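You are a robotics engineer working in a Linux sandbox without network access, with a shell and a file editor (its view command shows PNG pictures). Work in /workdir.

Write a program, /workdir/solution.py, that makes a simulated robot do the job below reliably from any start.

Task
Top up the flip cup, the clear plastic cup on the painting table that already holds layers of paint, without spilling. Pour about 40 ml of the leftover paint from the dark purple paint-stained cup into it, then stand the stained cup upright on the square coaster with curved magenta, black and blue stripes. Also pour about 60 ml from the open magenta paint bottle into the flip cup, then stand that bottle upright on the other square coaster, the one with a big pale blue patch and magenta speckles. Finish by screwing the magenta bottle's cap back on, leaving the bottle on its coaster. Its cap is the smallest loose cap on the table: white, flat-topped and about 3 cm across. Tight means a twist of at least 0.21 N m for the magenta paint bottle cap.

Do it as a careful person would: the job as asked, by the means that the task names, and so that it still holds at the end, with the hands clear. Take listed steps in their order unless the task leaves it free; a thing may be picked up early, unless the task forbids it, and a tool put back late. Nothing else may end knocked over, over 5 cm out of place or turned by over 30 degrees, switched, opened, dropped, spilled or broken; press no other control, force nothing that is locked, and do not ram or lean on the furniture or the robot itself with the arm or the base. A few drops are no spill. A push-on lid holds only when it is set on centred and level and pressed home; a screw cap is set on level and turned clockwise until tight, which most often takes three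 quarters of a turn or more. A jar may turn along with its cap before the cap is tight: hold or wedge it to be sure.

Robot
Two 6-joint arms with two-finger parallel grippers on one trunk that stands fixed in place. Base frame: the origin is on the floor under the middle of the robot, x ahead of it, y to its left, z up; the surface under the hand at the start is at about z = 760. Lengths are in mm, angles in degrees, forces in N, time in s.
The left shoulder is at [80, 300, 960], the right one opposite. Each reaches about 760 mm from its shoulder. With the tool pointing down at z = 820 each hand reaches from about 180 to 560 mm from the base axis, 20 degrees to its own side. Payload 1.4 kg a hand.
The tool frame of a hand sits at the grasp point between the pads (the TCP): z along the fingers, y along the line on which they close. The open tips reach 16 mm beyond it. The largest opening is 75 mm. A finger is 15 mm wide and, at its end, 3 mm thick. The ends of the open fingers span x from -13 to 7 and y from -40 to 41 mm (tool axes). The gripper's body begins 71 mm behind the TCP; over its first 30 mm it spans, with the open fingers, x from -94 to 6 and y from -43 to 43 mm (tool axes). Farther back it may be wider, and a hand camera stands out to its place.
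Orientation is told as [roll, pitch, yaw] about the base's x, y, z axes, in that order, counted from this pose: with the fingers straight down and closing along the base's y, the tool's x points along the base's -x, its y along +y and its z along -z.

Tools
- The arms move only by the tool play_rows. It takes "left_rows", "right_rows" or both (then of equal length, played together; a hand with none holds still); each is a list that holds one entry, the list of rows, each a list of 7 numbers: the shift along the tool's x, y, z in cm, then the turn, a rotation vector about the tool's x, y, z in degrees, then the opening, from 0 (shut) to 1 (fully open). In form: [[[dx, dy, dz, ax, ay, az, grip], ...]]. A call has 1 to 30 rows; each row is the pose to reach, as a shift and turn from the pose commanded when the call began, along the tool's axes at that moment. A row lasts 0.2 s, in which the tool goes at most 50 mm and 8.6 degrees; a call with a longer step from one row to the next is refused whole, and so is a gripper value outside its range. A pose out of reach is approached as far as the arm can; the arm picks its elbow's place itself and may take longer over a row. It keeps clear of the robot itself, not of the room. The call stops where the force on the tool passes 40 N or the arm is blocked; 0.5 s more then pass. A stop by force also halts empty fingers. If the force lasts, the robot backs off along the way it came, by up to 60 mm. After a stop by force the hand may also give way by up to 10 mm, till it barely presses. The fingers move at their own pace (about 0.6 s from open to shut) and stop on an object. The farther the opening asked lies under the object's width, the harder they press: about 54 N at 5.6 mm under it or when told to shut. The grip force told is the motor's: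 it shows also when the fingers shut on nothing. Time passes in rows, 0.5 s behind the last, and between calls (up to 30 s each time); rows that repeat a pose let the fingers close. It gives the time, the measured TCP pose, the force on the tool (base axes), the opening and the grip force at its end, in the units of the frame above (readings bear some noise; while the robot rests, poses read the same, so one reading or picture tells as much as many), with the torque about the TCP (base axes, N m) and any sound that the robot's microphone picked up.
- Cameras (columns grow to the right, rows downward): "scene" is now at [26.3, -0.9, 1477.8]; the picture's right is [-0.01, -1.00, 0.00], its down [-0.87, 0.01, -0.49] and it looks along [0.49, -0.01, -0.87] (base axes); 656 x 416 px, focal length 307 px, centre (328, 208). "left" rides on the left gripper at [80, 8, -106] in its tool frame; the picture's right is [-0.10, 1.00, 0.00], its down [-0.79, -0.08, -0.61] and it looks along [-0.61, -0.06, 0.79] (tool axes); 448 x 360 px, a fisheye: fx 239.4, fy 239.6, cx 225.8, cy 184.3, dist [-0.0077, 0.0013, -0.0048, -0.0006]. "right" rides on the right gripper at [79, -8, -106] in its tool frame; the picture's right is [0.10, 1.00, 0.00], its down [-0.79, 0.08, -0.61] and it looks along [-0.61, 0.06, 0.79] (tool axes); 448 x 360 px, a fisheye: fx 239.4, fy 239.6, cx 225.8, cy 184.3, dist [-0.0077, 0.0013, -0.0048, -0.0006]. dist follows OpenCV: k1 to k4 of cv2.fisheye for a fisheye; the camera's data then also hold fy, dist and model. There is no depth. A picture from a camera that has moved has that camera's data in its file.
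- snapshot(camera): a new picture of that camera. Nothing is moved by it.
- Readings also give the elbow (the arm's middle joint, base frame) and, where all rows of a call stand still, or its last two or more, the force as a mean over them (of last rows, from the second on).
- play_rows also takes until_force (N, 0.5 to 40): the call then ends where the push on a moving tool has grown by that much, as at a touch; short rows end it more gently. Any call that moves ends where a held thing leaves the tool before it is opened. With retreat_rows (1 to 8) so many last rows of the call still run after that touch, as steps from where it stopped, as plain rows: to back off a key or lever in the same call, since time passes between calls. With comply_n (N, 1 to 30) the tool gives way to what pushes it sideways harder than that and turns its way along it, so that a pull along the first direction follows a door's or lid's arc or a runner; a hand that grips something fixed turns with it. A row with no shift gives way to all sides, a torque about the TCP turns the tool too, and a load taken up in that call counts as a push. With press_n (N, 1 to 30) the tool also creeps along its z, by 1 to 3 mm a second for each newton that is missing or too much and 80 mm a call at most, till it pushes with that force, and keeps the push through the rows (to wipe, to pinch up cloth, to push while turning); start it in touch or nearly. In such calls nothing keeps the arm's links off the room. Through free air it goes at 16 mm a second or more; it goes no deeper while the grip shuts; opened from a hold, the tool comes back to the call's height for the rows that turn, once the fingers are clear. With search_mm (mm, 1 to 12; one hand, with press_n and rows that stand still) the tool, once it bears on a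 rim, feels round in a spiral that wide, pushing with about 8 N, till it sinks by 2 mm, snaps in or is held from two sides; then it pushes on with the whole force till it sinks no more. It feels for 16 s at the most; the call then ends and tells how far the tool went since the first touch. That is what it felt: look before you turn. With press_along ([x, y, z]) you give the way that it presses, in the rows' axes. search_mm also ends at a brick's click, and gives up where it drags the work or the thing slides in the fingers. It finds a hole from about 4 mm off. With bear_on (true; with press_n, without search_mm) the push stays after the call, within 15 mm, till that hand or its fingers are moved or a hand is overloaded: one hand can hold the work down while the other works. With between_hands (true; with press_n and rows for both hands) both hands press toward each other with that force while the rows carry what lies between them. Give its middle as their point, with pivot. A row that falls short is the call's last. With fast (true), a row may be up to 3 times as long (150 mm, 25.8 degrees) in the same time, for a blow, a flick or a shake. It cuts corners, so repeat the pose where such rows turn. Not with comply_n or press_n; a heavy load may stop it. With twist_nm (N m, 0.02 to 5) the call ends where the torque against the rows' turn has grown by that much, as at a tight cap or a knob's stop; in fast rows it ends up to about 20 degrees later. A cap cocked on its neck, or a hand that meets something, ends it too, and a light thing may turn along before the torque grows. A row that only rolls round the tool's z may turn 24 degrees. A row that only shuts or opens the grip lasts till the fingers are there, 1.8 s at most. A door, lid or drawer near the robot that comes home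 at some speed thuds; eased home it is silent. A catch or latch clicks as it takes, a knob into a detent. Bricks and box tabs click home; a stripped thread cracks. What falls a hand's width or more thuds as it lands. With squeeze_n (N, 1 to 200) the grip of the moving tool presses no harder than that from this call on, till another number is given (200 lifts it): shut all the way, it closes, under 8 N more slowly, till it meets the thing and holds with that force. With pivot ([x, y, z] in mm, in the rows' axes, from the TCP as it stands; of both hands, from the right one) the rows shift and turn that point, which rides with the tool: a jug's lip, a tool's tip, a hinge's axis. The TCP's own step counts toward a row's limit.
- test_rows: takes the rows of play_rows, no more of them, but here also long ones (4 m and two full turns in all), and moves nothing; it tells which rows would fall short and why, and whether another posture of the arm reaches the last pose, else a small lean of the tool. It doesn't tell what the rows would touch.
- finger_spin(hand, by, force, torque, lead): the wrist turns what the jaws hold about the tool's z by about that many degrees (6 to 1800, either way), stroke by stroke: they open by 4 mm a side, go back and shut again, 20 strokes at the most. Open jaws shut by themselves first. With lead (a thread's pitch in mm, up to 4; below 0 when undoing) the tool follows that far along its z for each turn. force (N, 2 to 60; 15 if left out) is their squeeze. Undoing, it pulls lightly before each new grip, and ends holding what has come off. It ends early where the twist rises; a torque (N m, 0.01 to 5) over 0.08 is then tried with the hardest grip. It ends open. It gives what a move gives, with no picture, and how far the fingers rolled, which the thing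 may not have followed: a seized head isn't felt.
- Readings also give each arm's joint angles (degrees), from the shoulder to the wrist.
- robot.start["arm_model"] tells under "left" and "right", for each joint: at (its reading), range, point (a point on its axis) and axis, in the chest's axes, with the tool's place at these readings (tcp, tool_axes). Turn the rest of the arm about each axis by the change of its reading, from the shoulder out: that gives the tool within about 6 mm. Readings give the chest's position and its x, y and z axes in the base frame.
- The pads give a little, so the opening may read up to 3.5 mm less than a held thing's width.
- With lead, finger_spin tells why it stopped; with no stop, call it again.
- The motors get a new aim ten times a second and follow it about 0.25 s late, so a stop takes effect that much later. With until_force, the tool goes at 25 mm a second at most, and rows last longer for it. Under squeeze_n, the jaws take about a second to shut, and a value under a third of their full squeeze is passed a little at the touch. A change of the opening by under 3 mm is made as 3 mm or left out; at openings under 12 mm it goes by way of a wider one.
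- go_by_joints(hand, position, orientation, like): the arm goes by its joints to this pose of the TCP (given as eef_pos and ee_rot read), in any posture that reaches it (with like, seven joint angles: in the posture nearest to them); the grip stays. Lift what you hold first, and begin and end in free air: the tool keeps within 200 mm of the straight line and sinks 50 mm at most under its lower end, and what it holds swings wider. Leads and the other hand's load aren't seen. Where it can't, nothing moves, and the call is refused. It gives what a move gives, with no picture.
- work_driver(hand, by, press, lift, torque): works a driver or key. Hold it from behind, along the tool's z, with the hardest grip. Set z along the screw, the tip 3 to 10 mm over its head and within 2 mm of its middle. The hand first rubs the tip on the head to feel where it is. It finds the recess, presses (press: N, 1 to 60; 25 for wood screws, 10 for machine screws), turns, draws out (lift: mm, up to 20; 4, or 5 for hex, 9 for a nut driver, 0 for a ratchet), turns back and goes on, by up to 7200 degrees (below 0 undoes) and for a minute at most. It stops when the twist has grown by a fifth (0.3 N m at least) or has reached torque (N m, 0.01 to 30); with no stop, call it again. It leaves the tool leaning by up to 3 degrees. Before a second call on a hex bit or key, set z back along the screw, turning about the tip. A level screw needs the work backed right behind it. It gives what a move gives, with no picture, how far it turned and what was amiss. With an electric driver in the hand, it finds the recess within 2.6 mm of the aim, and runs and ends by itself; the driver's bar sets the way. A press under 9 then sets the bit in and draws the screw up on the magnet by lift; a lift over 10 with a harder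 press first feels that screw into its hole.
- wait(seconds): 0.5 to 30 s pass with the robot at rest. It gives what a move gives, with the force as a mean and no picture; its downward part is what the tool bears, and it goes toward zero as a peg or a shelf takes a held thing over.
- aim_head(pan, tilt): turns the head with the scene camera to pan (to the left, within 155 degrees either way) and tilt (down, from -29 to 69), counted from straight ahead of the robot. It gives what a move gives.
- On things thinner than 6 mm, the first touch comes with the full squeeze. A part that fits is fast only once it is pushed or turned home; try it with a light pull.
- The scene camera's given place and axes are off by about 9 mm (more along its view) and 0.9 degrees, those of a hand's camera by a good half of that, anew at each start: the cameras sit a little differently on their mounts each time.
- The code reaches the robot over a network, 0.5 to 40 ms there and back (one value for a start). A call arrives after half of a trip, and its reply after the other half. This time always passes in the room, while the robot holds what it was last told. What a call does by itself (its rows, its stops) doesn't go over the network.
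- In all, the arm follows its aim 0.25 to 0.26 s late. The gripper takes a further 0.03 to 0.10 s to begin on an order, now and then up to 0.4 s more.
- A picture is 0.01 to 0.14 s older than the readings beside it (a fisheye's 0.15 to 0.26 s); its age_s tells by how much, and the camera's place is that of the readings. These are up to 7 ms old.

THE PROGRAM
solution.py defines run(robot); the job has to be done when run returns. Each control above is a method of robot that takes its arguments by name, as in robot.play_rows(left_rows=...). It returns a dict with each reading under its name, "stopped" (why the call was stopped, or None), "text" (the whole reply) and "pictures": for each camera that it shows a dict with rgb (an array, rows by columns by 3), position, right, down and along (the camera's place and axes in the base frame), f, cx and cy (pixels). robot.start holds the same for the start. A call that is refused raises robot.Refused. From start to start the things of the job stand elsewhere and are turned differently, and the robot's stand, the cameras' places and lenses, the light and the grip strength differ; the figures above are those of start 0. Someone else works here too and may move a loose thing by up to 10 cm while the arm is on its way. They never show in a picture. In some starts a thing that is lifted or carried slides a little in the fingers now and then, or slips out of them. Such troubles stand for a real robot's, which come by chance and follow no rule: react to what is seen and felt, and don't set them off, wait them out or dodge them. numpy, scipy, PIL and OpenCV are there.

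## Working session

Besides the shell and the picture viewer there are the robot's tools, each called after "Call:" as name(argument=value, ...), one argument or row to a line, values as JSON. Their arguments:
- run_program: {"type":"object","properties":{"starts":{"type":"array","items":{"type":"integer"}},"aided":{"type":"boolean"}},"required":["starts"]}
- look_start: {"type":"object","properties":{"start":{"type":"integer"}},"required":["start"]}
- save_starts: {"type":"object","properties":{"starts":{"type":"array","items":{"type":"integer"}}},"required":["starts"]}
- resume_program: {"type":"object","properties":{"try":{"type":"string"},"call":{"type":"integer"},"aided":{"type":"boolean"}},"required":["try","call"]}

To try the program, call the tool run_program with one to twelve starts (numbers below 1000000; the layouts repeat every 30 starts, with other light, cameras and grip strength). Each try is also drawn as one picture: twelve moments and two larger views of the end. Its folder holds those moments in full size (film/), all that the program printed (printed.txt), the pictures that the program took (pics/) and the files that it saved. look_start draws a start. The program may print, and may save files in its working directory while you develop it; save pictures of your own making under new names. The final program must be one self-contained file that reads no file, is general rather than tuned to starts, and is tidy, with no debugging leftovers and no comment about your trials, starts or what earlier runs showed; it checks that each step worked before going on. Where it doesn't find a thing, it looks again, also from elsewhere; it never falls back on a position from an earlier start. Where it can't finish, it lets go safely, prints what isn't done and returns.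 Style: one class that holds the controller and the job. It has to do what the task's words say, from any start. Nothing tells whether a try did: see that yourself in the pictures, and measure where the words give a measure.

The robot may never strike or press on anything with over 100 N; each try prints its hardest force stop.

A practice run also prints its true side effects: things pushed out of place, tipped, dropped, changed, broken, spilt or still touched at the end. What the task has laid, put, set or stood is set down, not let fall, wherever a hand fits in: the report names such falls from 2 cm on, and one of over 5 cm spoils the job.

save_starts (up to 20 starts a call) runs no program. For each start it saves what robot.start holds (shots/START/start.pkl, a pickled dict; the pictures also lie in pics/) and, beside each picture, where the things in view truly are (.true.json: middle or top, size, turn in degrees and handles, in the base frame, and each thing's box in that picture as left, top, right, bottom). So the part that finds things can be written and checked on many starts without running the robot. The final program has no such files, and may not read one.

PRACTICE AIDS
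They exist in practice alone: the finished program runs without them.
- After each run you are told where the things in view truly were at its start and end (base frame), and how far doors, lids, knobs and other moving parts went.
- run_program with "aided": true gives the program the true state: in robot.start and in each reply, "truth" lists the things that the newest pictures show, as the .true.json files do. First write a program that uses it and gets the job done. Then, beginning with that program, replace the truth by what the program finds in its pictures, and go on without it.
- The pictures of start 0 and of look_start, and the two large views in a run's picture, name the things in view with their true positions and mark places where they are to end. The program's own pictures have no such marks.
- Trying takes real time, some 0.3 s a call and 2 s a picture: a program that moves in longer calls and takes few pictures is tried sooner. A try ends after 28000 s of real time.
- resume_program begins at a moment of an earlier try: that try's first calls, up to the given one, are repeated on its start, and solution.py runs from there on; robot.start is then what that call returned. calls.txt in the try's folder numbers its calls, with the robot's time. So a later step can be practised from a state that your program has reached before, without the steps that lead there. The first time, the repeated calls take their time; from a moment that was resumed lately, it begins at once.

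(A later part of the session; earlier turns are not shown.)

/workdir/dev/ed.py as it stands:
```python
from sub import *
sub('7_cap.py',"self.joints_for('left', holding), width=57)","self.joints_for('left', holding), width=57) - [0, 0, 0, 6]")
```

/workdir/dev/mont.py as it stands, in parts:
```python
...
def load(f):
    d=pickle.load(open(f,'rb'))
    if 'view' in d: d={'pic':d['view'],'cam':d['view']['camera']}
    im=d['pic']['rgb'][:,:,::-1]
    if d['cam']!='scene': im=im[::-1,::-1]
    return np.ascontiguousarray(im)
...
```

Call:
run_program(
  starts=[24,25,26,27],
)

```text
start 24: the program ran to its end; ended at 489 s after 453 calls; force stops 0; side effects: none; picture: runs/042_start24/film.png
truly, at the start (base frame, mm): paint stained cup middle [540.0, 278.0, 822.0], turned -129.0 degrees; flip cup middle [610.0, -32.0, 822.0], turned -46.0 degrees; magenta and black coaster middle [407.0, 112.0, 763.0], turned -141.0 degrees; magenta paint bottle middle [722.0, -153.0, 845.0], turned 63.0 degrees; pale blue and magenta coaster middle [454.0, -65.0, 763.0], turned 110.0 degrees; magenta paint bottle cap middle [470.0, -160.0, 768.0], turned -90.0 degrees; purple coated stir stick middle [750.0, -400.0, 761.0], turned -4.0 degrees; clean stir stick middle [746.0, -430.0, 761.0], turned -1.0 degrees; clean stir stick middle [742.0, -460.0, 761.0], turned 2.0 degrees; plastic riser middle [768.0, 426.0, 791.0], turned -90.0 degrees
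truly, at the end (base frame, mm): paint stained cup middle [406.0, 107.0, 829.0], turned -153.0 degrees; flip cup middle [610.0, -32.0, 822.0], turned -46.0 degrees; magenta and black coaster middle [407.0, 112.0, 763.0], turned -141.0 degrees; magenta paint bottle middle [447.0, -68.0, 852.0], turned 63.0 degrees; pale blue and magenta coaster middle [454.0, -65.0, 763.0], turned 110.0 degrees; magenta paint bottle cap middle [447.0, -68.0, 932.0], turned -12.0 degrees
Poured about 39 ml from the cup.
Poured about 54 ml from the bottle.
The cap is tight after 259 degrees, at about 0.33 N m.
The job is done.

start 25: the program ran to its end; ended at 499 s after 475 calls; force stops 0; side effects: none; picture: runs/042_start25/film.png
truly, at the start (base frame, mm): paint stained cup middle [507.0, 205.0, 822.0], turned 18.0 degrees; flip cup middle [556.0, 14.0, 822.0], turned 40.0 degrees; magenta and black coaster middle [328.0, 187.0, 763.0], turned -96.0 degrees; magenta paint bottle middle [504.0, -150.0, 845.0], turned 92.0 degrees; pale blue and magenta coaster middle [357.0, 1.0, 763.0], turned -103.0 degrees; magenta paint bottle cap middle [420.0, -160.0, 768.0], turned -90.0 degrees; purple coated stir stick middle [700.0, -400.0, 761.0], turned -4.0 degrees; clean stir stick middle [696.0, -430.0, 761.0], turned -1.0 degrees; clean stir stick middle [692.0, -460.0, 761.0], turned 2.0 degrees; plastic riser middle [718.0, 426.0, 791.0], turned -90.0 degrees; orange stained stir stick middle [668.0, 6.0, 761.0], turned -85.0 degrees
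truly, at the end (base frame, mm): paint stained cup middle [328.0, 181.0, 829.0], turned 19.0 degrees; flip cup middle [556.0, 14.0, 822.0], turned 40.0 degrees; magenta and black coaster middle [328.0, 187.0, 763.0], turned -96.0 degrees; magenta paint bottle middle [355.0, 5.0, 852.0], turned 122.0 degrees; pale blue and magenta coaster middle [357.0, 1.0, 763.0], turned -103.0 degrees; magenta paint bottle cap middle [355.0, 5.0, 932.0], turned 90.0 degrees; plastic riser middle [718.0, 426.0, 791.0], turned -90.0 degrees; purple coated stir stick middle [700.0, -400.0, 761.0], turned -4.0 degrees; clean stir stick middle [696.0, -430.0, 761.0], turned -1.0 degrees
Poured about 41 ml from the cup.
Poured about 54 ml from the bottle.
The cap is tight after 263 degrees, at about 0.35 N m.
The job is done.

start 26: the program ran to its end; ended at 488 s after 454 calls; force stops 0; side effects: none; picture: runs/042_start26/film.png
truly, at the start (base frame, mm): paint stained cup middle [515.0, 49.0, 822.0], turned 126.0 degrees; flip cup middle [572.0, -96.0, 822.0], turned 20.0 degrees; magenta and black coaster middle [357.0, 178.0, 763.0], turned 112.0 degrees; magenta paint bottle middle [490.0, -280.0, 845.0], turned -122.0 degrees; pale blue and magenta coaster middle [389.0, -107.0, 763.0], turned -118.0 degrees; magenta paint bottle cap middle [420.0, -210.0, 768.0], turned -90.0 degrees; plastic riser middle [718.0, 376.0, 791.0], turned -90.0 degrees; purple coated stir stick middle [700.0, -450.0, 761.0], turned -4.0 degrees; clean stir stick middle [696.0, -480.0, 761.0], turned -1.0 degrees; clean stir stick middle [692.0, -510.0, 761.0], turned 2.0 degrees; orange stained stir stick middle [668.0, -44.0, 761.0], turned -85.0 degrees;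 plastic riser middle [739.0, -56.0, 791.0], turned -90.0 degrees
truly, at the end (base frame, mm): paint stained cup middle [359.0, 175.0, 829.0], turned 131.0 degrees; flip cup middle [572.0, -96.0, 822.0], turned 20.0 degrees; magenta and black coaster middle [357.0, 178.0, 763.0], turned 112.0 degrees; magenta paint bottle middle [390.0, -106.0, 852.0], turned -84.0 degrees; pale blue and magenta coaster middle [389.0, -107.0, 763.0], turned -118.0 degrees; magenta paint bottle cap middle [390.0, -106.0, 932.0], turned 87.0 degrees; plastic riser middle [718.0, 376.0, 791.0], turned -90.0 degrees
Poured about 42 ml from the cup.
Poured about 57 ml from the bottle.
The cap is tight after 261 degrees, at about 0.35 N m.
The job is done.

start 27: the program ran to its end; ended at 520 s after 501 calls; force stops 0; side effects: none; picture: runs/042_start27/film.png
truly, at the start (base frame, mm): paint stained cup middle [365.0, 214.0, 822.0], turned 1.0 degrees; flip cup middle [550.0, 33.0, 822.0], turned 4.0 degrees; magenta and black coaster middle [320.0, 96.0, 763.0], turned -168.0 degrees; magenta paint bottle middle [442.0, -143.0, 845.0], turned 132.0 degrees; pale blue and magenta coaster middle [380.0, -30.0, 763.0], turned -90.0 degrees; magenta paint bottle cap middle [370.0, -160.0, 768.0], turned -90.0 degrees; purple coated stir stick middle [650.0, -400.0, 761.0], turned -4.0 degrees; clean stir stick middle [646.0, -430.0, 761.0], turned -1.0 degrees; plastic riser middle [668.0, 426.0, 791.0], turned -90.0 degrees; clean stir stick middle [642.0, -460.0, 761.0], turned 2.0 degrees; orange stained stir stick middle [618.0, 6.0, 761.0], turned -85.0 degrees; plastic riser middle [689.0, -6.0, 791.0], turned -90.0 degrees
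truly, at the end (base frame, mm): paint stained cup middle [319.0, 94.0, 829.0], turned -16.0 degrees; flip cup middle [550.0, 33.0, 822.0], turned 4.0 degrees; magenta and black coaster middle [320.0, 96.0, 763.0], turned -168.0 degrees; magenta paint bottle middle [385.0, -27.0, 852.0], turned 145.0 degrees; pale blue and magenta coaster middle [380.0, -30.0, 763.0], turned -90.0 degrees; magenta paint bottle cap middle [385.0, -27.0, 932.0], turned 90.0 degrees; purple coated stir stick middle [650.0, -400.0, 761.0], turned -4.0 degrees; plastic riser middle [668.0, 426.0, 791.0], turned -90.0 degrees; clean stir stick middle [646.0, -430.0, 761.0], turned -1.0 degrees; clean stir stick middle [642.0, -460.0, 761.0], turned 2.0 degrees
Poured about 40 ml from the cup.
Poured about 57 ml from the bottle.
The cap is tight after 260 degrees, at about 0.34 N m.
The job is done.
```

View /workdir/runs/042_start24/film.png

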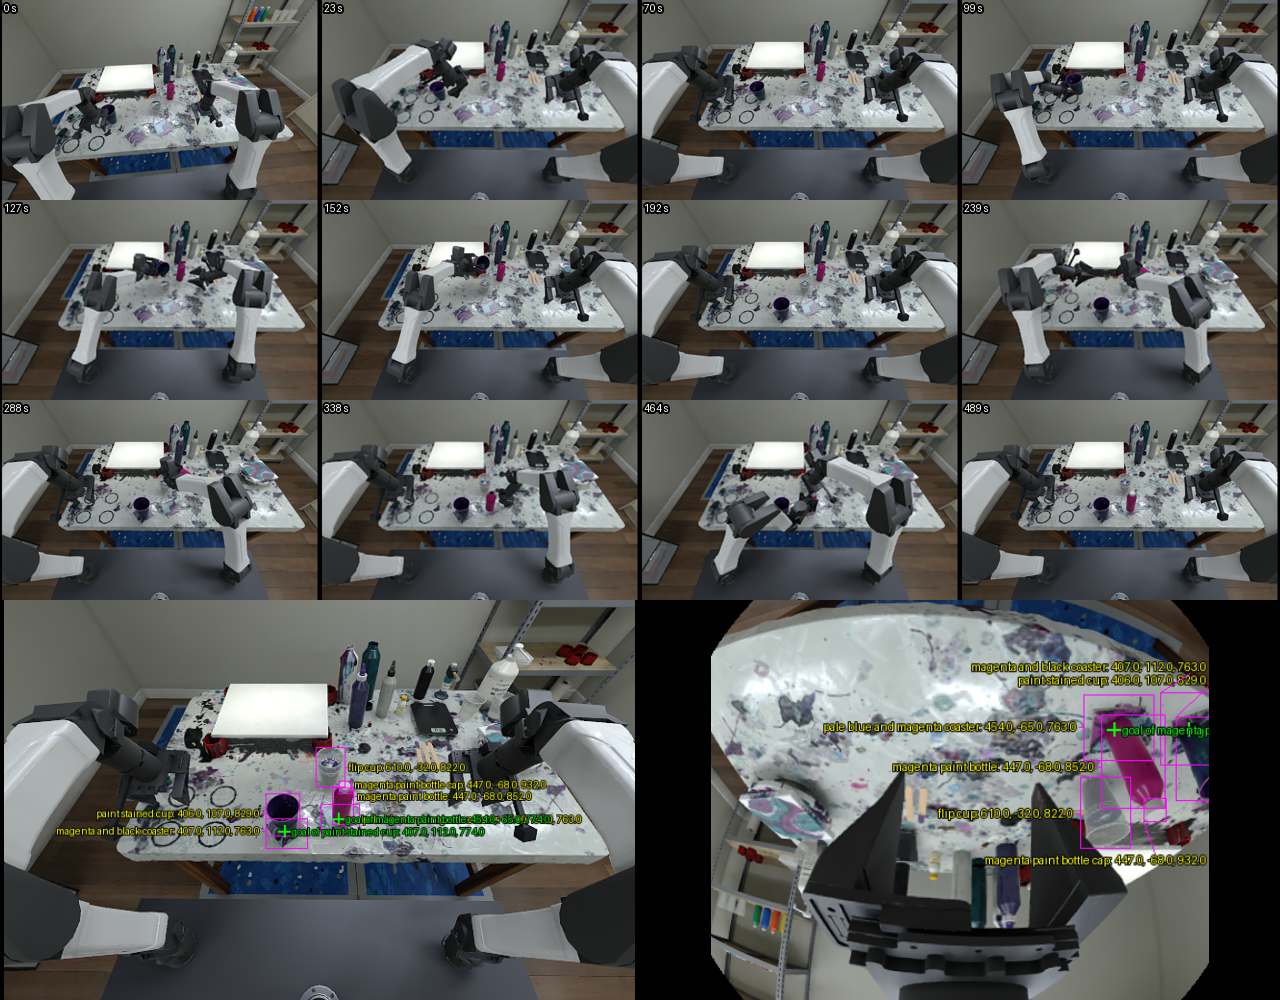

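View /workdir/runs/042_start25/film.png

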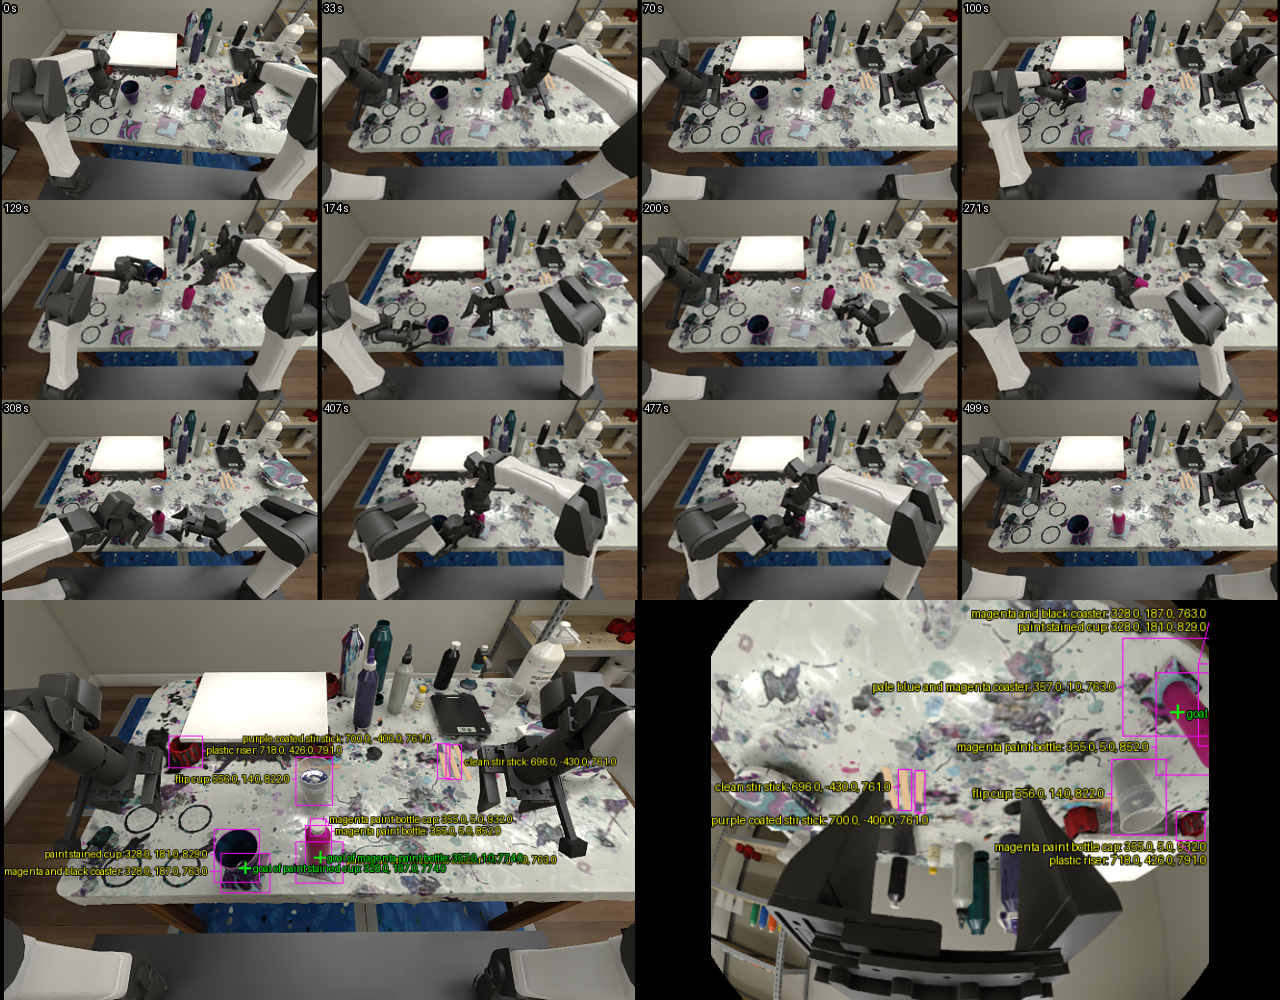

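```bash
cd /workdir; ls runs/042_start24 runs/042_start24/film; ls runs/042_start24/pics | wc -l; ls runs/042_start24/pics | head -8; head -c 1500 runs/042_start24/calls.txt; ls dev | tr '\n' ' '
```

```text
runs/042_start24:
calls.txt
film
film.png
pics
printed.txt
solution.py

runs/042_start24/film:
00_0s.png
01_23s.png
02_70s.png
03_99s.png
04_127s.png
05_152s.png
06_192s.png
07_239s.png
08_288s.png
09_338s.png
10_464s.png
11_489s.png
326
000_left.json
000_left.png
000_right.json
000_right.png
000_scene.json
000_scene.png
010_scene.json
010_scene.png
1 1.8 s play_rows
2 1.8 s test_rows
3 3.5 s play_rows
4 5.2 s play_rows
5 5.2 s test_rows
6 6.9 s play_rows
7 8.0 s aim_head
8 9.0 s wait
9 9.0 s snapshot
10 10.0 s wait
11 10.0 s snapshot
12 11.4 s test_rows
13 13.6 s play_rows
14 14.6 s wait
15 14.6 s snapshot
16 15.3 s test_rows
17 17.2 s play_rows
18 18.2 s wait
19 18.3 s snapshot
20 18.9 s test_rows
21 22.6 s play_rows
22 23.6 s wait
23 23.6 s snapshot
24 24.3 s test_rows
25 28.2 s play_rows
26 29.3 s wait
27 29.3 s snapshot
28 30.2 s test_rows
29 32.5 s play_rows
30 33.5 s wait
31 33.5 s snapshot
32 34.0 s test_rows
33 36.2 s play_rows
34 37.2 s wait
35 37.2 s snapshot
36 37.9 s test_rows
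37 41.4 s play_rows
38 42.4 s wait
39 42.4 s snapshot
40 43.0 s test_rows
41 46.7 s play_rows
42 70.4 s wait
43 70.4 s snapshot
44 71.2 s test_rows
45 73.3 s play_rows
46 74.4 s wait
47 74.4 s snapshot
48 75.0 s test_rows
49 75.0 s test_rows
50 81.5 s play_rows
51 82.6 s play_rows
52 83.3 s play_rows
53 84.3 s wait
54 84.3 s snapshot
55 87.7 s play_rows
56 88.4 s play_rows
57 89.4 s wait
58 89.4 s snapshot
59 92.4 s play_rows
60 94.8 s play_rows
61 94.8 s snapshot
62 96.9 s play_rows
63 97.6 s play_rows
64 98.6 s wait
65 98.7 s snapshot
66 99.2 s snapshot
67 99.8 s test_rows
68 105.9 s play_rows
69 106.9 s wait
70 106.9 s snapshot
71 107.5 s test_rows
72 112.7 s play_rows
73 113.7 s wait
74 113.7 s snapshot
75 116.9 s play_rows
76 116.9 s snapshot
77 118.0 s wait
78 118.0 s snapshot
79 120.5 s play_rows
80 120.5 s snapshot
81 120.5 s s_k.py ba.pkl base.py c2.py clash.pkl crop.py e1.py e10.py e11.py e12.py e13.py e2.py e3.py e4.py e5.py e6.py e7.py e8.py e9.py ed.py exp_inject.py fake.py final_v1.py final_v2.py gen.py kin.py lay.py lg.sh lv.py m2.py mk.sh mkreplay.py mont.py ov.py own.pkl pl.sh pours.pkl rec.py replay.py rp.py src_v19 src_v20 src_v29 src_v30 src_v31 src_v32 src_v33 sub.py sv.py t1.py t10.py t11.py t12.py t13.py t14.py t15.py t16.py t17.py t18.py t19.py t2.py t20.py t21.py t22.py t23.py t24.py t25.py t26.py t27.py t28.py t29.py t3.py t30.py t31.py t32.py t33.py t34.py t35.py t36.py t37.py t38.py t39.py t4.py t40.py t41.py t42.py t43.py t44.py t45.py t46.py t47.py t48.py t49.py t5.py t50.py t51.py t52.py t53.py t54.py t55.py t56.py t57.py t58.py t59.py t5h.py t6.py t60.py t61.py t62.py t63.py t64.py t65.py t66.py t67.py t68.py t7.py t70.py t71.py t72.py t73.py t74.py t75.py t76.py t77.py t78.py t79.py t8.py t80.py t81.py t82.py t83.py t84.py t9.py vis.py 
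```

```bash
cd /workdir; grep -n "ML_PER_MM\|ml_per\|def volume\|def paint_volume" -r dev/*.py dev/src_v19 dev/src_v20 dev/src_v29 | grep -v final_v | cut -c1-220 | head -30; grep -n "def make_gauge" -B45 -A50 src/2_vision.py | sed -n 1,120p; grep -rh "spil" runs/*/printed.txt runs/*/log.txt 2>/dev/null | head
```

```text
dev/e11.py:118:USUAL_LEVEL, SKIN_HEIGHT, FIRST_RISE, ML_PER_MM, ENOUGH = 58.0, 1.2, 0.9, 3.9, 0.8
dev/src_v19/2_vision.py:194:def volume_below(level):
dev/src_v20/2_vision.py:217:def volume_below(level):
dev/src_v29/1_geometry.py:64:USUAL_LEVEL, SKIN_HEIGHT, ML_PER_MM = 58.0, 1.2, 3.9
dev/src_v29/6_pour.py:79:            rate = ML_PER_MM * max(self.level - before, 0) / max(history[-1][0] - then, 0.5)
dev/src_v29/6_pour.py:81:            if not clear or ML_PER_MM * (wanted - self.level) < plan.tail + 0.5 * rate:
dev/src_v29/6_pour.py:108:        wanted = base + self.missing.get(name, plan.amount) / ML_PER_MM
dev/src_v29/6_pour.py:118:        missing = self.missing[name] = ML_PER_MM * (wanted - self.level) if measured else 0
211-
212-
213-def search_mouth(view, centre):
214-    """Best middle of the bottle's mouth near a centre at that height, and its match."""
215-    circle, painted = ring(36)[None], paint_map(view, 'bottle')
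216-    for reach, step, sigma in ((16, 0.8, 1.0), (1.5, 0.15, 0.7)):
217-        centres = grid_around(centre, reach, step).reshape(-1, 1, 3)
218-        rims = centres + MOUTH_RADIUS * circle
219-        match = edge_match(view, sigma, rims, np.cross(UP, circle)).mean(1)
220-        match *= sample(painted, project(view, centres + 0.75 * MOUTH_RADIUS * circle)).mean(1)
221-        centre = centres[match.argmax(), 0]
222-    return centre, match.max()
223-
224-
225-def fit_pose(score, pivot, foot, axes, spread):
226-    """Pose near a guess that scores best, its score and that of the guess.
227-
228-    The rows of spread are the likely shifts and turns about the pivot.
229-    """
230-    random = np.random.default_rng(0)
231-    mean, scatter = np.zeros(len(spread)), np.eye(len(spread))
232-    for sigma in (3.0, 3.0, 1.6, 1.6, 1.0, 1.0, 0.7, 0.7, 0.7):
233-        draws = random.multivariate_normal(mean, scatter, 500)
234-        draws[0] = mean
235-        changes = draws @ spread
236-        rotations = Rotation.from_rotvec(changes[:, 3:], degrees=True).as_matrix()
237-        feet = pivot + changes[:, :3] + rotations @ (foot - pivot)
238-        match = score(feet, rotations @ axes, sigma)
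239-        best = draws[np.argsort(0.004 * (draws ** 2).sum(1) - match)[:40]]
240-        mean, scatter = best.mean(0), 1.5 * np.cov(best.T) + 1e-4 * np.eye(len(spread))
241-    feet, axes = np.array([feet[0], foot]), np.array([rotations[0] @ axes, axes])
242-    return feet[0], axes[0], *score(feet, axes, 1.0)
243-
244-
245-def search_slip(score, foot, axes, pinch):
246-    """Turn and slide of a held thing that score best, that score and the one without any."""
247-    slip = np.zeros(3)
248-    for reach, step, sigma in (((36, 21), 1.5, 1.6), (2, 0.25, 1.0)):
249-        slips = np.vstack([np.zeros(3), *grid_around(slip, reach, step)])
250-        match = score(*slipped(foot, axes, pinch, slips), sigma)
251-        best = np.argmax(match - np.abs(slips) @ [0.001, 0.003, 0])
252-        slip = slips[best]
253-    return slip, match[best], match[0]
254-
255-
256:def make_gauge(view, foot):
257-    """Pixels of the flip cup's far inner wall, of its paint and of its surroundings."""
258-    def in_sight(points, radius):
259-        rays = view.place - foot - points
260-        at_rim = points + rays * (FLIP_SHAPE[-1, 0] - points[..., 2:]) / rays[..., 2:]
261-        return project(view, foot + points), np.hypot(at_rim[..., 0], at_rim[..., 1]) < radius
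262-
263-    away = azimuth_of(foot - view.place)
264-    arc = np.array([heading(away + angle) for angle in np.linspace(-60, 60, 49)])
265-    radii = np.interp(LEVELS, *FLIP_SHAPE.T) - CUP_WALL
266-    nearby = np.zeros(view.open.shape, np.uint8)
267-    cv2.circle(nearby, tuple(project(view, foot + 30 * UP).astype(int).tolist()), 75, 1, -1)
268-    hide(nearby, view, foot + np.vstack([ring(16) * 40 + z * UP for z in (50, 150)]))
269-    gauge = SimpleNamespace(nearby=np.argwhere(nearby * view.open > 0.5)[:, ::-1].astype(float),
270-                            first=detail(view.rgb), creep=np.zeros(2),
271-                            pattern=0, count=0, swell=0, rise=0, unsure=0)
272-    wall = radii[:, None, None] * arc + LEVELS[:, None, None] * UP
273-    gauge.wall, gauge.showing = in_sight(wall, 41)
274-    gauge.base, gauge.contrast = paint_level(gauge, view, view.level - 6, view.level + 8)
275-    square = grid_around(np.zeros(3), 26, 1.0)
276-    disc = square[np.linalg.norm(square, axis=-1) < 26]
277-    gauge.surface, gauge.direct = in_sight(disc + (gauge.base + SWELLS)[:, None, None] * UP, 42.5)
278-    follow_pattern(gauge, view)
279-    return gauge
280-
281-
282-def detail(rgb):
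283-    grey = np.log(rgb.mean(-1, dtype=np.float32) + 20)
284-    return blur(grey, 1) - blur(grey, 4)
285-
286-
287-def track_creep(gauge, view):
288-    """Follow the slow creep of the resting camera by the flip cup's surroundings."""
289-    now, first = detail(view.rgb), sample(gauge.first, gauge.nearby)
290-    slope = np.c_[tuple(sample(part, gauge.nearby) for part in np.gradient(gauge.first)[::-1])]
291-    for tolerance in np.geomspace(0.05, 0.012, 10):
292-        error = first - sample(now, gauge.nearby + gauge.creep)
293-        weighted = slope.T / (1 + (error / tolerance) ** 2) ** 2
294-        gauge.creep += np.linalg.solve(weighted @ slope + 1e-6 * np.eye(2), weighted @ error)
295-
296-
297-def paint_level(gauge, view, lowest, highest):
298-    """Height at which the far wall changes from paint to bare plastic, and its contrast."""
299-    track_creep(gauge, view)
300-    grey = sample(view.rgb[..., :2].mean(-1, dtype=np.float32), gauge.wall + gauge.creep)
301-    step = 10
302-    contrast = np.zeros_like(grey)
303-    contrast[step:-step] = (grey[2 * step:] - grey[:-2 * step]) * gauge.showing[:-2 * step]
304-    contrast = blur(contrast, 2).clip(0).sum(1) / (gauge.showing.sum(1) + 6)
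305-    contrast /= np.median(grey[-100:])
306-    contrast[(LEVELS < lowest) | (LEVELS > highest)] = 0
```

```bash
cd /workdir; cat shots/4/pics/000_scene.true.json | python3 -c "
import json,sys
d=json.load(sys.stdin)
for t in (d if isinstance(d,list) else d.get('things',d)):
    if any(k in t['name'] for k in ('cup','bottle')): print(t)
"; ls -t dev/*.py | head -40 | tr '\n' ' '; grep -l "ml" dev/t*.py dev/e*.py | tr '\n' ' '
```

```text
{'name': 'paint stained cup', 'centre': [565.0, 228.0, 822.0], 'size': [92.0, 89.0, 124.0], 'yaw': 94.0, 'tilt': 0, 'foot_top_z': [760.0, 884.0], 'box': [182, 174, 224, 216]}
{'name': 'flip cup', 'centre': [634.0, 45.0, 822.0], 'size': [92.0, 89.0, 124.0], 'yaw': 94.0, 'tilt': 0, 'foot_top_z': [760.0, 884.0], 'box': [244, 147, 276, 188]}
{'name': 'magenta paint bottle', 'centre': [624.0, -224.0, 845.0], 'size': [58.0, 58.0, 170.0], 'yaw': -123.0, 'tilt': 0, 'foot_top_z': [760.0, 930.0], 'box': [333, 131, 351, 175]}
{'name': 'magenta paint bottle cap', 'centre': [470.0, -160.0, 768.0], 'size': [32.0, 31.0, 17.0], 'yaw': -90.0, 'tilt': 0, 'foot_top_z': [760.0, 777.0], 'box': [330, 201, 340, 211]}
dev/final_v2.py dev/t84.py dev/t83.py dev/t82.py dev/e13.py dev/t81.py dev/t80.py dev/gen.py dev/e12.py dev/t79.py dev/lay.py dev/final_v1.py dev/rp.py dev/e11.py dev/fake.py dev/exp_inject.py dev/t78.py dev/t76.py dev/e10.py dev/t77.py dev/t75.py dev/t74.py dev/t73.py dev/t72.py dev/t71.py dev/t70.py dev/ed.py dev/t68.py dev/t54.py dev/t67.py dev/t66.py dev/t65.py dev/t48.py dev/t64.py dev/t63.py dev/t62.py dev/t61.py dev/t60.py dev/t57.py dev/t59.py 
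```

```bash
cd /workdir; sed -n 215,226p dev/src_v20/2_vision.py; grep -n "volume_below" -r dev/src_v20 | cut -c1-200; grep -n "3\.9\|ML_PER" dev/e[0-9].py dev/ed.py dev/t[45][0-9].py | cut -c1-200 | head -20; ls -lt --time-style=+%H:%M dev | grep -v "^total" | awk '{print $6,$7}' | sed -n 40,110p | tr '\n' ';'; ls runs | tr '\n' ' '
```

```text
def volume_below(level):
    """Millilitres that the flip cup holds up to a height."""
    heights = np.linspace(0, level, 200)
    return np.pi * np.mean((np.interp(heights, *FLIP_SHAPE.T) - CUP_WALL) ** 2) * level / 1000


def make_gauge(view, foot):
    """Pixels of the flip cup's far inner wall by height and angle, and of its surroundings."""
    away = np.degrees(np.arctan2(*(foot - view.place)[1::-1]))
    arc = np.array([heading(away + angle) for angle in np.linspace(-60, 60, 49)])
dev/src_v20/6_pour.py:67:        wanted = self.wanted.setdefault(name, volume_below(base) + amount)
dev/src_v20/6_pour.py:72:            self.note(view, tilt, self.level, amount - wanted + volume_below(self.level), 10 * contrast)
dev/src_v20/6_pour.py:73:            return wanted - volume_below(self.level)
dev/src_v20/2_vision.py:217:def volume_below(level):
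15:27 t64.py;15:27 src_v29;15:23 t63.py;15:21 t62.py;15:20 t61.py;15:19 t60.py;15:19 t57.py;15:18 t59.py;15:17 t58.py;15:10 t56.py;15:06 t55.py;15:05 t51.py;15:05 t53.py;15:04 t52.py;15:01 t50.py;15:01 own.pkl;15:01 t49.py;15:00 t42.py;15:00 pl.sh;14:16 t47.py;14:09 t46.py;12:05 t45.py;12:05 src_v20;12:03 t44.py;12:02 t43.py;12:00 rec.py;10:41 mkreplay.py;10:04 replay.py;08:58 t41.py;08:56 t40.py;08:55 sub.py;08:55 t38.py;08:54 t39.py;08:53 src_v19;08:51 t37.py;08:50 t36.py;08:49 t31.py;08:48 t35.py;08:47 t34.py;08:45 t33.py;08:44 t32.py;08:43 sv.py;08:42 lg.sh;07:23 t30.py;07:19 t29.py;07:18 t28.py;07:18 lv.py;07:17 t27.py;06:50 t26.py;06:49 t25.py;06:48 t24.py;06:47 t23.py;06:46 t22.py;06:45 mont.py;06:33 t21.py;06:30 t20.py;06:28 t19.py;06:27 t18.py;06:26 t17.py;06:13 t16.py;06:13 c2.py;06:11 t15.py;06:11 t14.py;06:10 t13.py;06:09 t12.py;06:08 t11.py;06:07 t10.py;06:06 ba.pkl;06:05 t9.py;06:05 m2.py;06:01 _k.py;002_start0 003_start0 004_start0 005_start0 006_start0 007_start0 008_start0 009_start0 010_start0 011_start0 012_start1 012_start2 012_start3 012_start4 013_start4 013_start5 014_start4 015_start0 015_start1 015_start13 015_start14 015_start15 015_start16 015_start18 015_start2 015_start6 015_start7 015_start8 015_start9 016_start1 017_start0 017_start1 017_start2 017_start3 018_start0 019_start0 019_start1 019_start2 019_start3 020_start0 020_start2 020_start4 020_start6 021_start6 022_start6 023_start6 024_start2 025_start2 026_start0 027_start0 028_start4 029_start14 029_start16 029_start19 029_start8 030_start14 030_start3 030_start7 031_start14 031_start2 031_start4 031_start8 032_start14 032_start16 032_start4 032_start8 033_start10 033_start11 033_start12 033_start13 033_start15 033_start5 033_start7 033_start9 034_start10 034_start11 034_start12 034_start13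 034_start15 034_start5 034_start7 034_start9 035_start10 035_start14 035_start16 035_start17 035_start18 035_start19 035_start4 035_start6 036_start32 036_start44 036_start46 036_start49 037_start46 039_start20 039_start21 039_start22 039_start23 040_start34 040_start50 040_start51 040_start52 041_start34 041_start50 041_start51 041_start52 042_start24 042_start25 042_start26 042_start27 
```

```bash
cd /workdir; grep " pour \|PRINT\|== pour\|== dose" runs/036_start49/log.txt | cut -c1-120 | head -90
```

```text
[41 46] == pour left cup
[89 125] == dose left 9.056410256410258
[91 125]   pour 22 [58.3  6.4  0.   0. ] 60.0 60
[94 126]   pour 24 [58.3  6.4  0.   0. ] 61.9 61
[97 127]   pour 26 [58.3  6.4  0.   0. ] 64.0 63
[100 128]   pour 28 [58.3  6.4  0.   0. ] 65.9 65
[103 129]   pour 30 [58.3  6.4  0.   0. ] 67.8 67
[106 130]   pour 32 [58.3  6.5  0.   0. ] 70.3 70
[109 131]   pour 34 [58.3  6.4  0.   0. ] 72.0 72
[112 132]   pour 36 [58.3  6.3  0.   0. ] 73.9 73
[115 133]   pour 38 [58.3  6.5  0.   0. ] 76.0 76
[118 134]   pour 40 [58.3  6.4  0.   0. ] 78.2 78
[121 135]   pour 42 [58.4  6.9  0.   0. ] 80.0 79
[124 136]   pour 44 [59.8  7.1  0.   0. ] 82.1 82
[127 136]   pour 46 [61.1  6.6  0.   0. ] 82.7 82
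[130 138]   pour 48 [62.4  6.8  0.   0. ] 82.7 82
[133 139]   pour 50 [63.6  6.9  0.   0. ] 82.7 82
[136 140]   pour 52 [64.2  6.8  0.   0. ] 82.7 82
[139 140]   pour 54 [65.1  6.9  0.   0. ] 84.5 84
[142 141]   pour 56 [65.3  6.5  0.   0. ] 85.3 85
[145 142]   pour 58 [66.   7.7  0.   0. ] 85.8 85
[148 143]   pour 60 [66.7  7.8  0.   0. ] 87.1 87
[151 149]   pour 61 [67.6  7.   0.   0. ] 60.2 60
[152 150] PRINT Poured about 41 ml from the cup.
[186 193] == pour right bottle
[224 238] == dose right 15.384615384615385
[226 238]   pour 83 [67.9  2.4  0.   0.2] 55.1 56
[229 239]   pour 85 [67.9  2.3  0.   0.2] 56.9 57
[232 240]   pour 87 [68.   2.3  0.   0.2] 58.9 59
[235 242]   pour 89 [68.   2.3  0.   0.2] 61.0 61
[238 243]   pour 91 [68.   2.4  0.   0.2] 62.9 63
[241 244]   pour 93 [67.9  2.4  0.   0.2] 64.8 65
[244 245]   pour 95 [67.9  2.4  0.   0.2] 67.0 67
[247 246]   pour 97 [67.9  2.3  0.   0.2] 68.8 69
[250 247]   pour 99 [67.9  2.3  0.   0.2] 70.9 71
[253 248]   pour 101 [67.9  2.3  0.   0.2] 73.2 74
[256 249]   pour 103 [67.9  2.4  0.   0.2] 74.8 75
[259 250]   pour 105 [68.   2.4  0.   0.2] 77.0 77
[262 251]   pour 107 [68.   2.3  0.   0.2] 78.6 79
[265 252]   pour 109 [68.1  2.4  0.   0.2] 81.3 82
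[268 253]   pour 111 [68.1  2.3  0.   0.2] 83.4 84
[271 254]   pour 113 [68.   2.3  0.   0.2] 85.1 86
[274 255]   pour 115 [69.   2.   0.   1.6] 87.2 88
[277 256]   pour 117 [71.4  2.3  0.   3.6] 87.7 88
[280 257]   pour 119 [72.2  2.6  0.   5.4] 87.7 88
[283 258]   pour 121 [72.6  2.1  0.   7.2] 87.7 88
[286 259]   pour 123 [75.3  2.2  0.   8.4] 87.7 88
[289 260]   pour 125 [76.9  2.5  0.   8.8] 87.7 88
[292 261]   pour 127 [77.   2.5  0.   9.6] 87.9 88
[295 262]   pour 129 [76.2  3.3  0.   9.6] 88.6 89
[298 263]   pour 131 [76.9  4.1  0.  11. ] 89.7 90
[301 264]   pour 133 [77.7  3.   0.  11.8] 89.7 90
[304 265]   pour 135 [80.1  2.1  0.  10.4] 89.7 90
[307 266]   pour 137 [81.4  2.5  0.  12.6] 90.7 91
[310 267]   pour 139 [82.1  2.7  0.  14. ] 91.1 92
[313 273]   pour 140 [82.6  3.   0.  14.6] 55.2 54
[314 275] PRINT Poured about 57 ml from the bottle.
[479 492] PRINT The cap is tight after 264 degrees, at about 0.32 N m.
[493 514] PRINT The job is done.
```

```bash
cd /workdir/dev; for f in t45 t46 t47 t42; do echo "#### $f"; head -c 1800 $f.py; done; grep -n "3\.9\|area\|pi\*" t5*.py t6*.py t7*.py | cut -c1-200 | head -20; for r in 023_start6 024_start2 025_start2 026_start0 027_start0 028_start4 029_start16 ; do echo $r; grep -n "ML_PER_MM =\|ML_PER_MM,\|def volume" -A3 ../runs/$r/solution.py | head -5 | cut -c1-200; done
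```

```text
#### t45
from t44 import *
for pat in sys.argv[1:]:
   for run in sorted(glob.glob('/workdir/runs/'+pat)):
    for k,(f,v0,V) in enumerate(pours2(run.split('/')[-1])):
        g=make_gauge(v0,f); R=[]
        for v in V:
            l=paint_level(g,v,50,100)[0]
            side,h,(p,A),w=v.h
            mask=v0.open.copy()
            hide(mask,v,p+(h.foot+(skin(SHAPES[h.name])*1.04)@h.axes.T)@A.T)
            ball=ring(12)@v.axes.T
            for s in arm_spheres(side,np.zeros((4,3)),p,A,w)[:HAND_SPHERES]: hide(mask,v,s[:3]+ball*(s[3]+6))
            R.append((v.tilt,l,stream_shows(g,v,mask)))
        R=np.array(R); i0=int(np.argmax(R[:,1]>R[0,1]+.9)) or 18
        print(run[14:],k,round(v0.level,1),round(R[0,1],1),''.join('.x'[int(s)] for s in R[:i0,2]),'|',''.join('.x'[int(s)] for s in R[i0:,2]))
#### t46
import re,glob,numpy as np
np.set_printoptions(precision=1,suppress=True)
def arr(s): return np.array(s.split(),float)
for f in sorted(glob.glob('runs/020*/log.txt')):
    az=None
    for l in open(f):
        m=re.search(r'== seat_cap (\S+)',l)
        if m: az=np.radians(float(m[1])); H=np.array([[np.cos(az),np.sin(az),0],[-np.sin(az),np.cos(az),0],[0,0,1]]); print(f,m[1])
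        m=re.search(r'mouth \[(.*?)\] d .*? rel \[(.*?)\] true rel \[(.*?)\] tilts (\d+) (\d+)',l)
        if m: print('   mouth z',arr(m[1])[2],'true-est (fwd,left,up)',H@(arr(m[3])-arr(m[2])),m[4],m[5])
        m=re.search(r'lowered \[(.*?)\] (\[.*?\]) true rel \[(.*?)\]',l)
        if m: print('   LOW est',H@arr(m[1]),'true',H@arr(m[3]),m[2])
#### t47
from fake import *
j=Fake(*layout(*eval(sys.argv[1])))
try:
    j.pour('left','cup'); j.stand_on('left','cup','striped coaster'); j.pour('right','bottle'); j.stand_on('right','bottle','pale coaster'); j.close_bottle(); print(j.joints('left'),j.pose('left')[0]); j.inspect()
except RuntimeError as e: print(e)
print(j.notes,j.things)
for s in SIGN: print(s,j.joints(s),j.pose(s)[0],j.clearance(s,[j.joints(s)]))
p,a=j.pose('left')
for r in (10,30,50,80,110,180): q=j.joints_for('left',(p+r*UP,a)); print(r,q,joint_margin(q),j.clearance('left',[q]))
#### t42
from lv import *
ims=[]
for run in ('029_start8','029_start19','029_start16'):
    f,v0,V=pours(run)[1]
    n=len(V); print(run,n,v0.level)
    for v in [V[0]]+V[15:23] if run!='029_start16' else [V[0]]+V[16:23]+[V[-1]]:
        im=crop(v,f+90*UP,170,200)[::-1,::-1].copy(); cv2.putText(im,f'v{v.n} {v.tilt:.0f}',(2,10),0,.4,(0,0,255)); ims.append(im)
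    while len(ims)%9: ims.append(ims[-1]*0)
    F=sorted(glob.glob(f'/workdir/runs/{run}/v*scene_look.pkl'))
    for g in [F[0]]+F[-16::2]:
        v,d=loadv(g); im=crop(v,f+70*UP,170,200); cv2.putText(im,g.split('/')[-1][:4]+f" t{d['t']:.0f}",(2,10),0,.4,(0,0,255)); ims.append(im)
    while len(ims)%9: ims.append(ims[-1]*0)
mont(ims,9,1,'/workdir/view/a.png')
023_start6
024_start2
025_start2
026_start0
027_start0
028_start4
61:USUAL_LEVEL, SKIN_HEIGHT, ML_PER_MM = 58.0, 1.2, 3.9
62-TIGHTENING_TWIST = 0.3
63-
64-# Each pour: millilitres, tilts to plan for, millilitres that still run out while tilting back,
029_start16
64:USUAL_LEVEL, SKIN_HEIGHT, ML_PER_MM = 58.0, 1.2, 3.9
65-STOPPING_TWIST, PROVING_TWIST, JOINT_DRAG, LEAST_TURN = 0.3, 0.45, 0.13, 120
66-
67-PLACINGS = ('left', 'cup', 'striped coaster'), ('right', 'bottle', 'pale coaster')
```

```bash
cd /workdir/runs; for r in 021_start6 022_start6 023_start6 024_start2 025_start2 026_start0 027_start0; do echo "######## $r"; awk '/^def experiment/{c++} c>=1' $r/solution.py | tail -22 | cut -c1-200; tail -12 $r/log.txt | cut -c1-200; done | head -230
```

```text
######## 021_start6
######## 022_start6
######## 023_start6
######## 024_start2
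######## 025_start2
######## 026_start0
######## 027_start0tail: cannot open '021_start6/log.txt' for reading: No such file or directory
tail: cannot open '022_start6/log.txt' for reading: No such file or directory
tail: cannot open '023_start6/log.txt' for reading: No such file or directory
tail: cannot open '024_start2/log.txt' for reading: No such file or directory
tail: cannot open '025_start2/log.txt' for reading: No such file or directory
tail: cannot open '026_start0/log.txt' for reading: No such file or directory
tail: cannot open '027_start0/log.txt' for reading: No such file or directory
```

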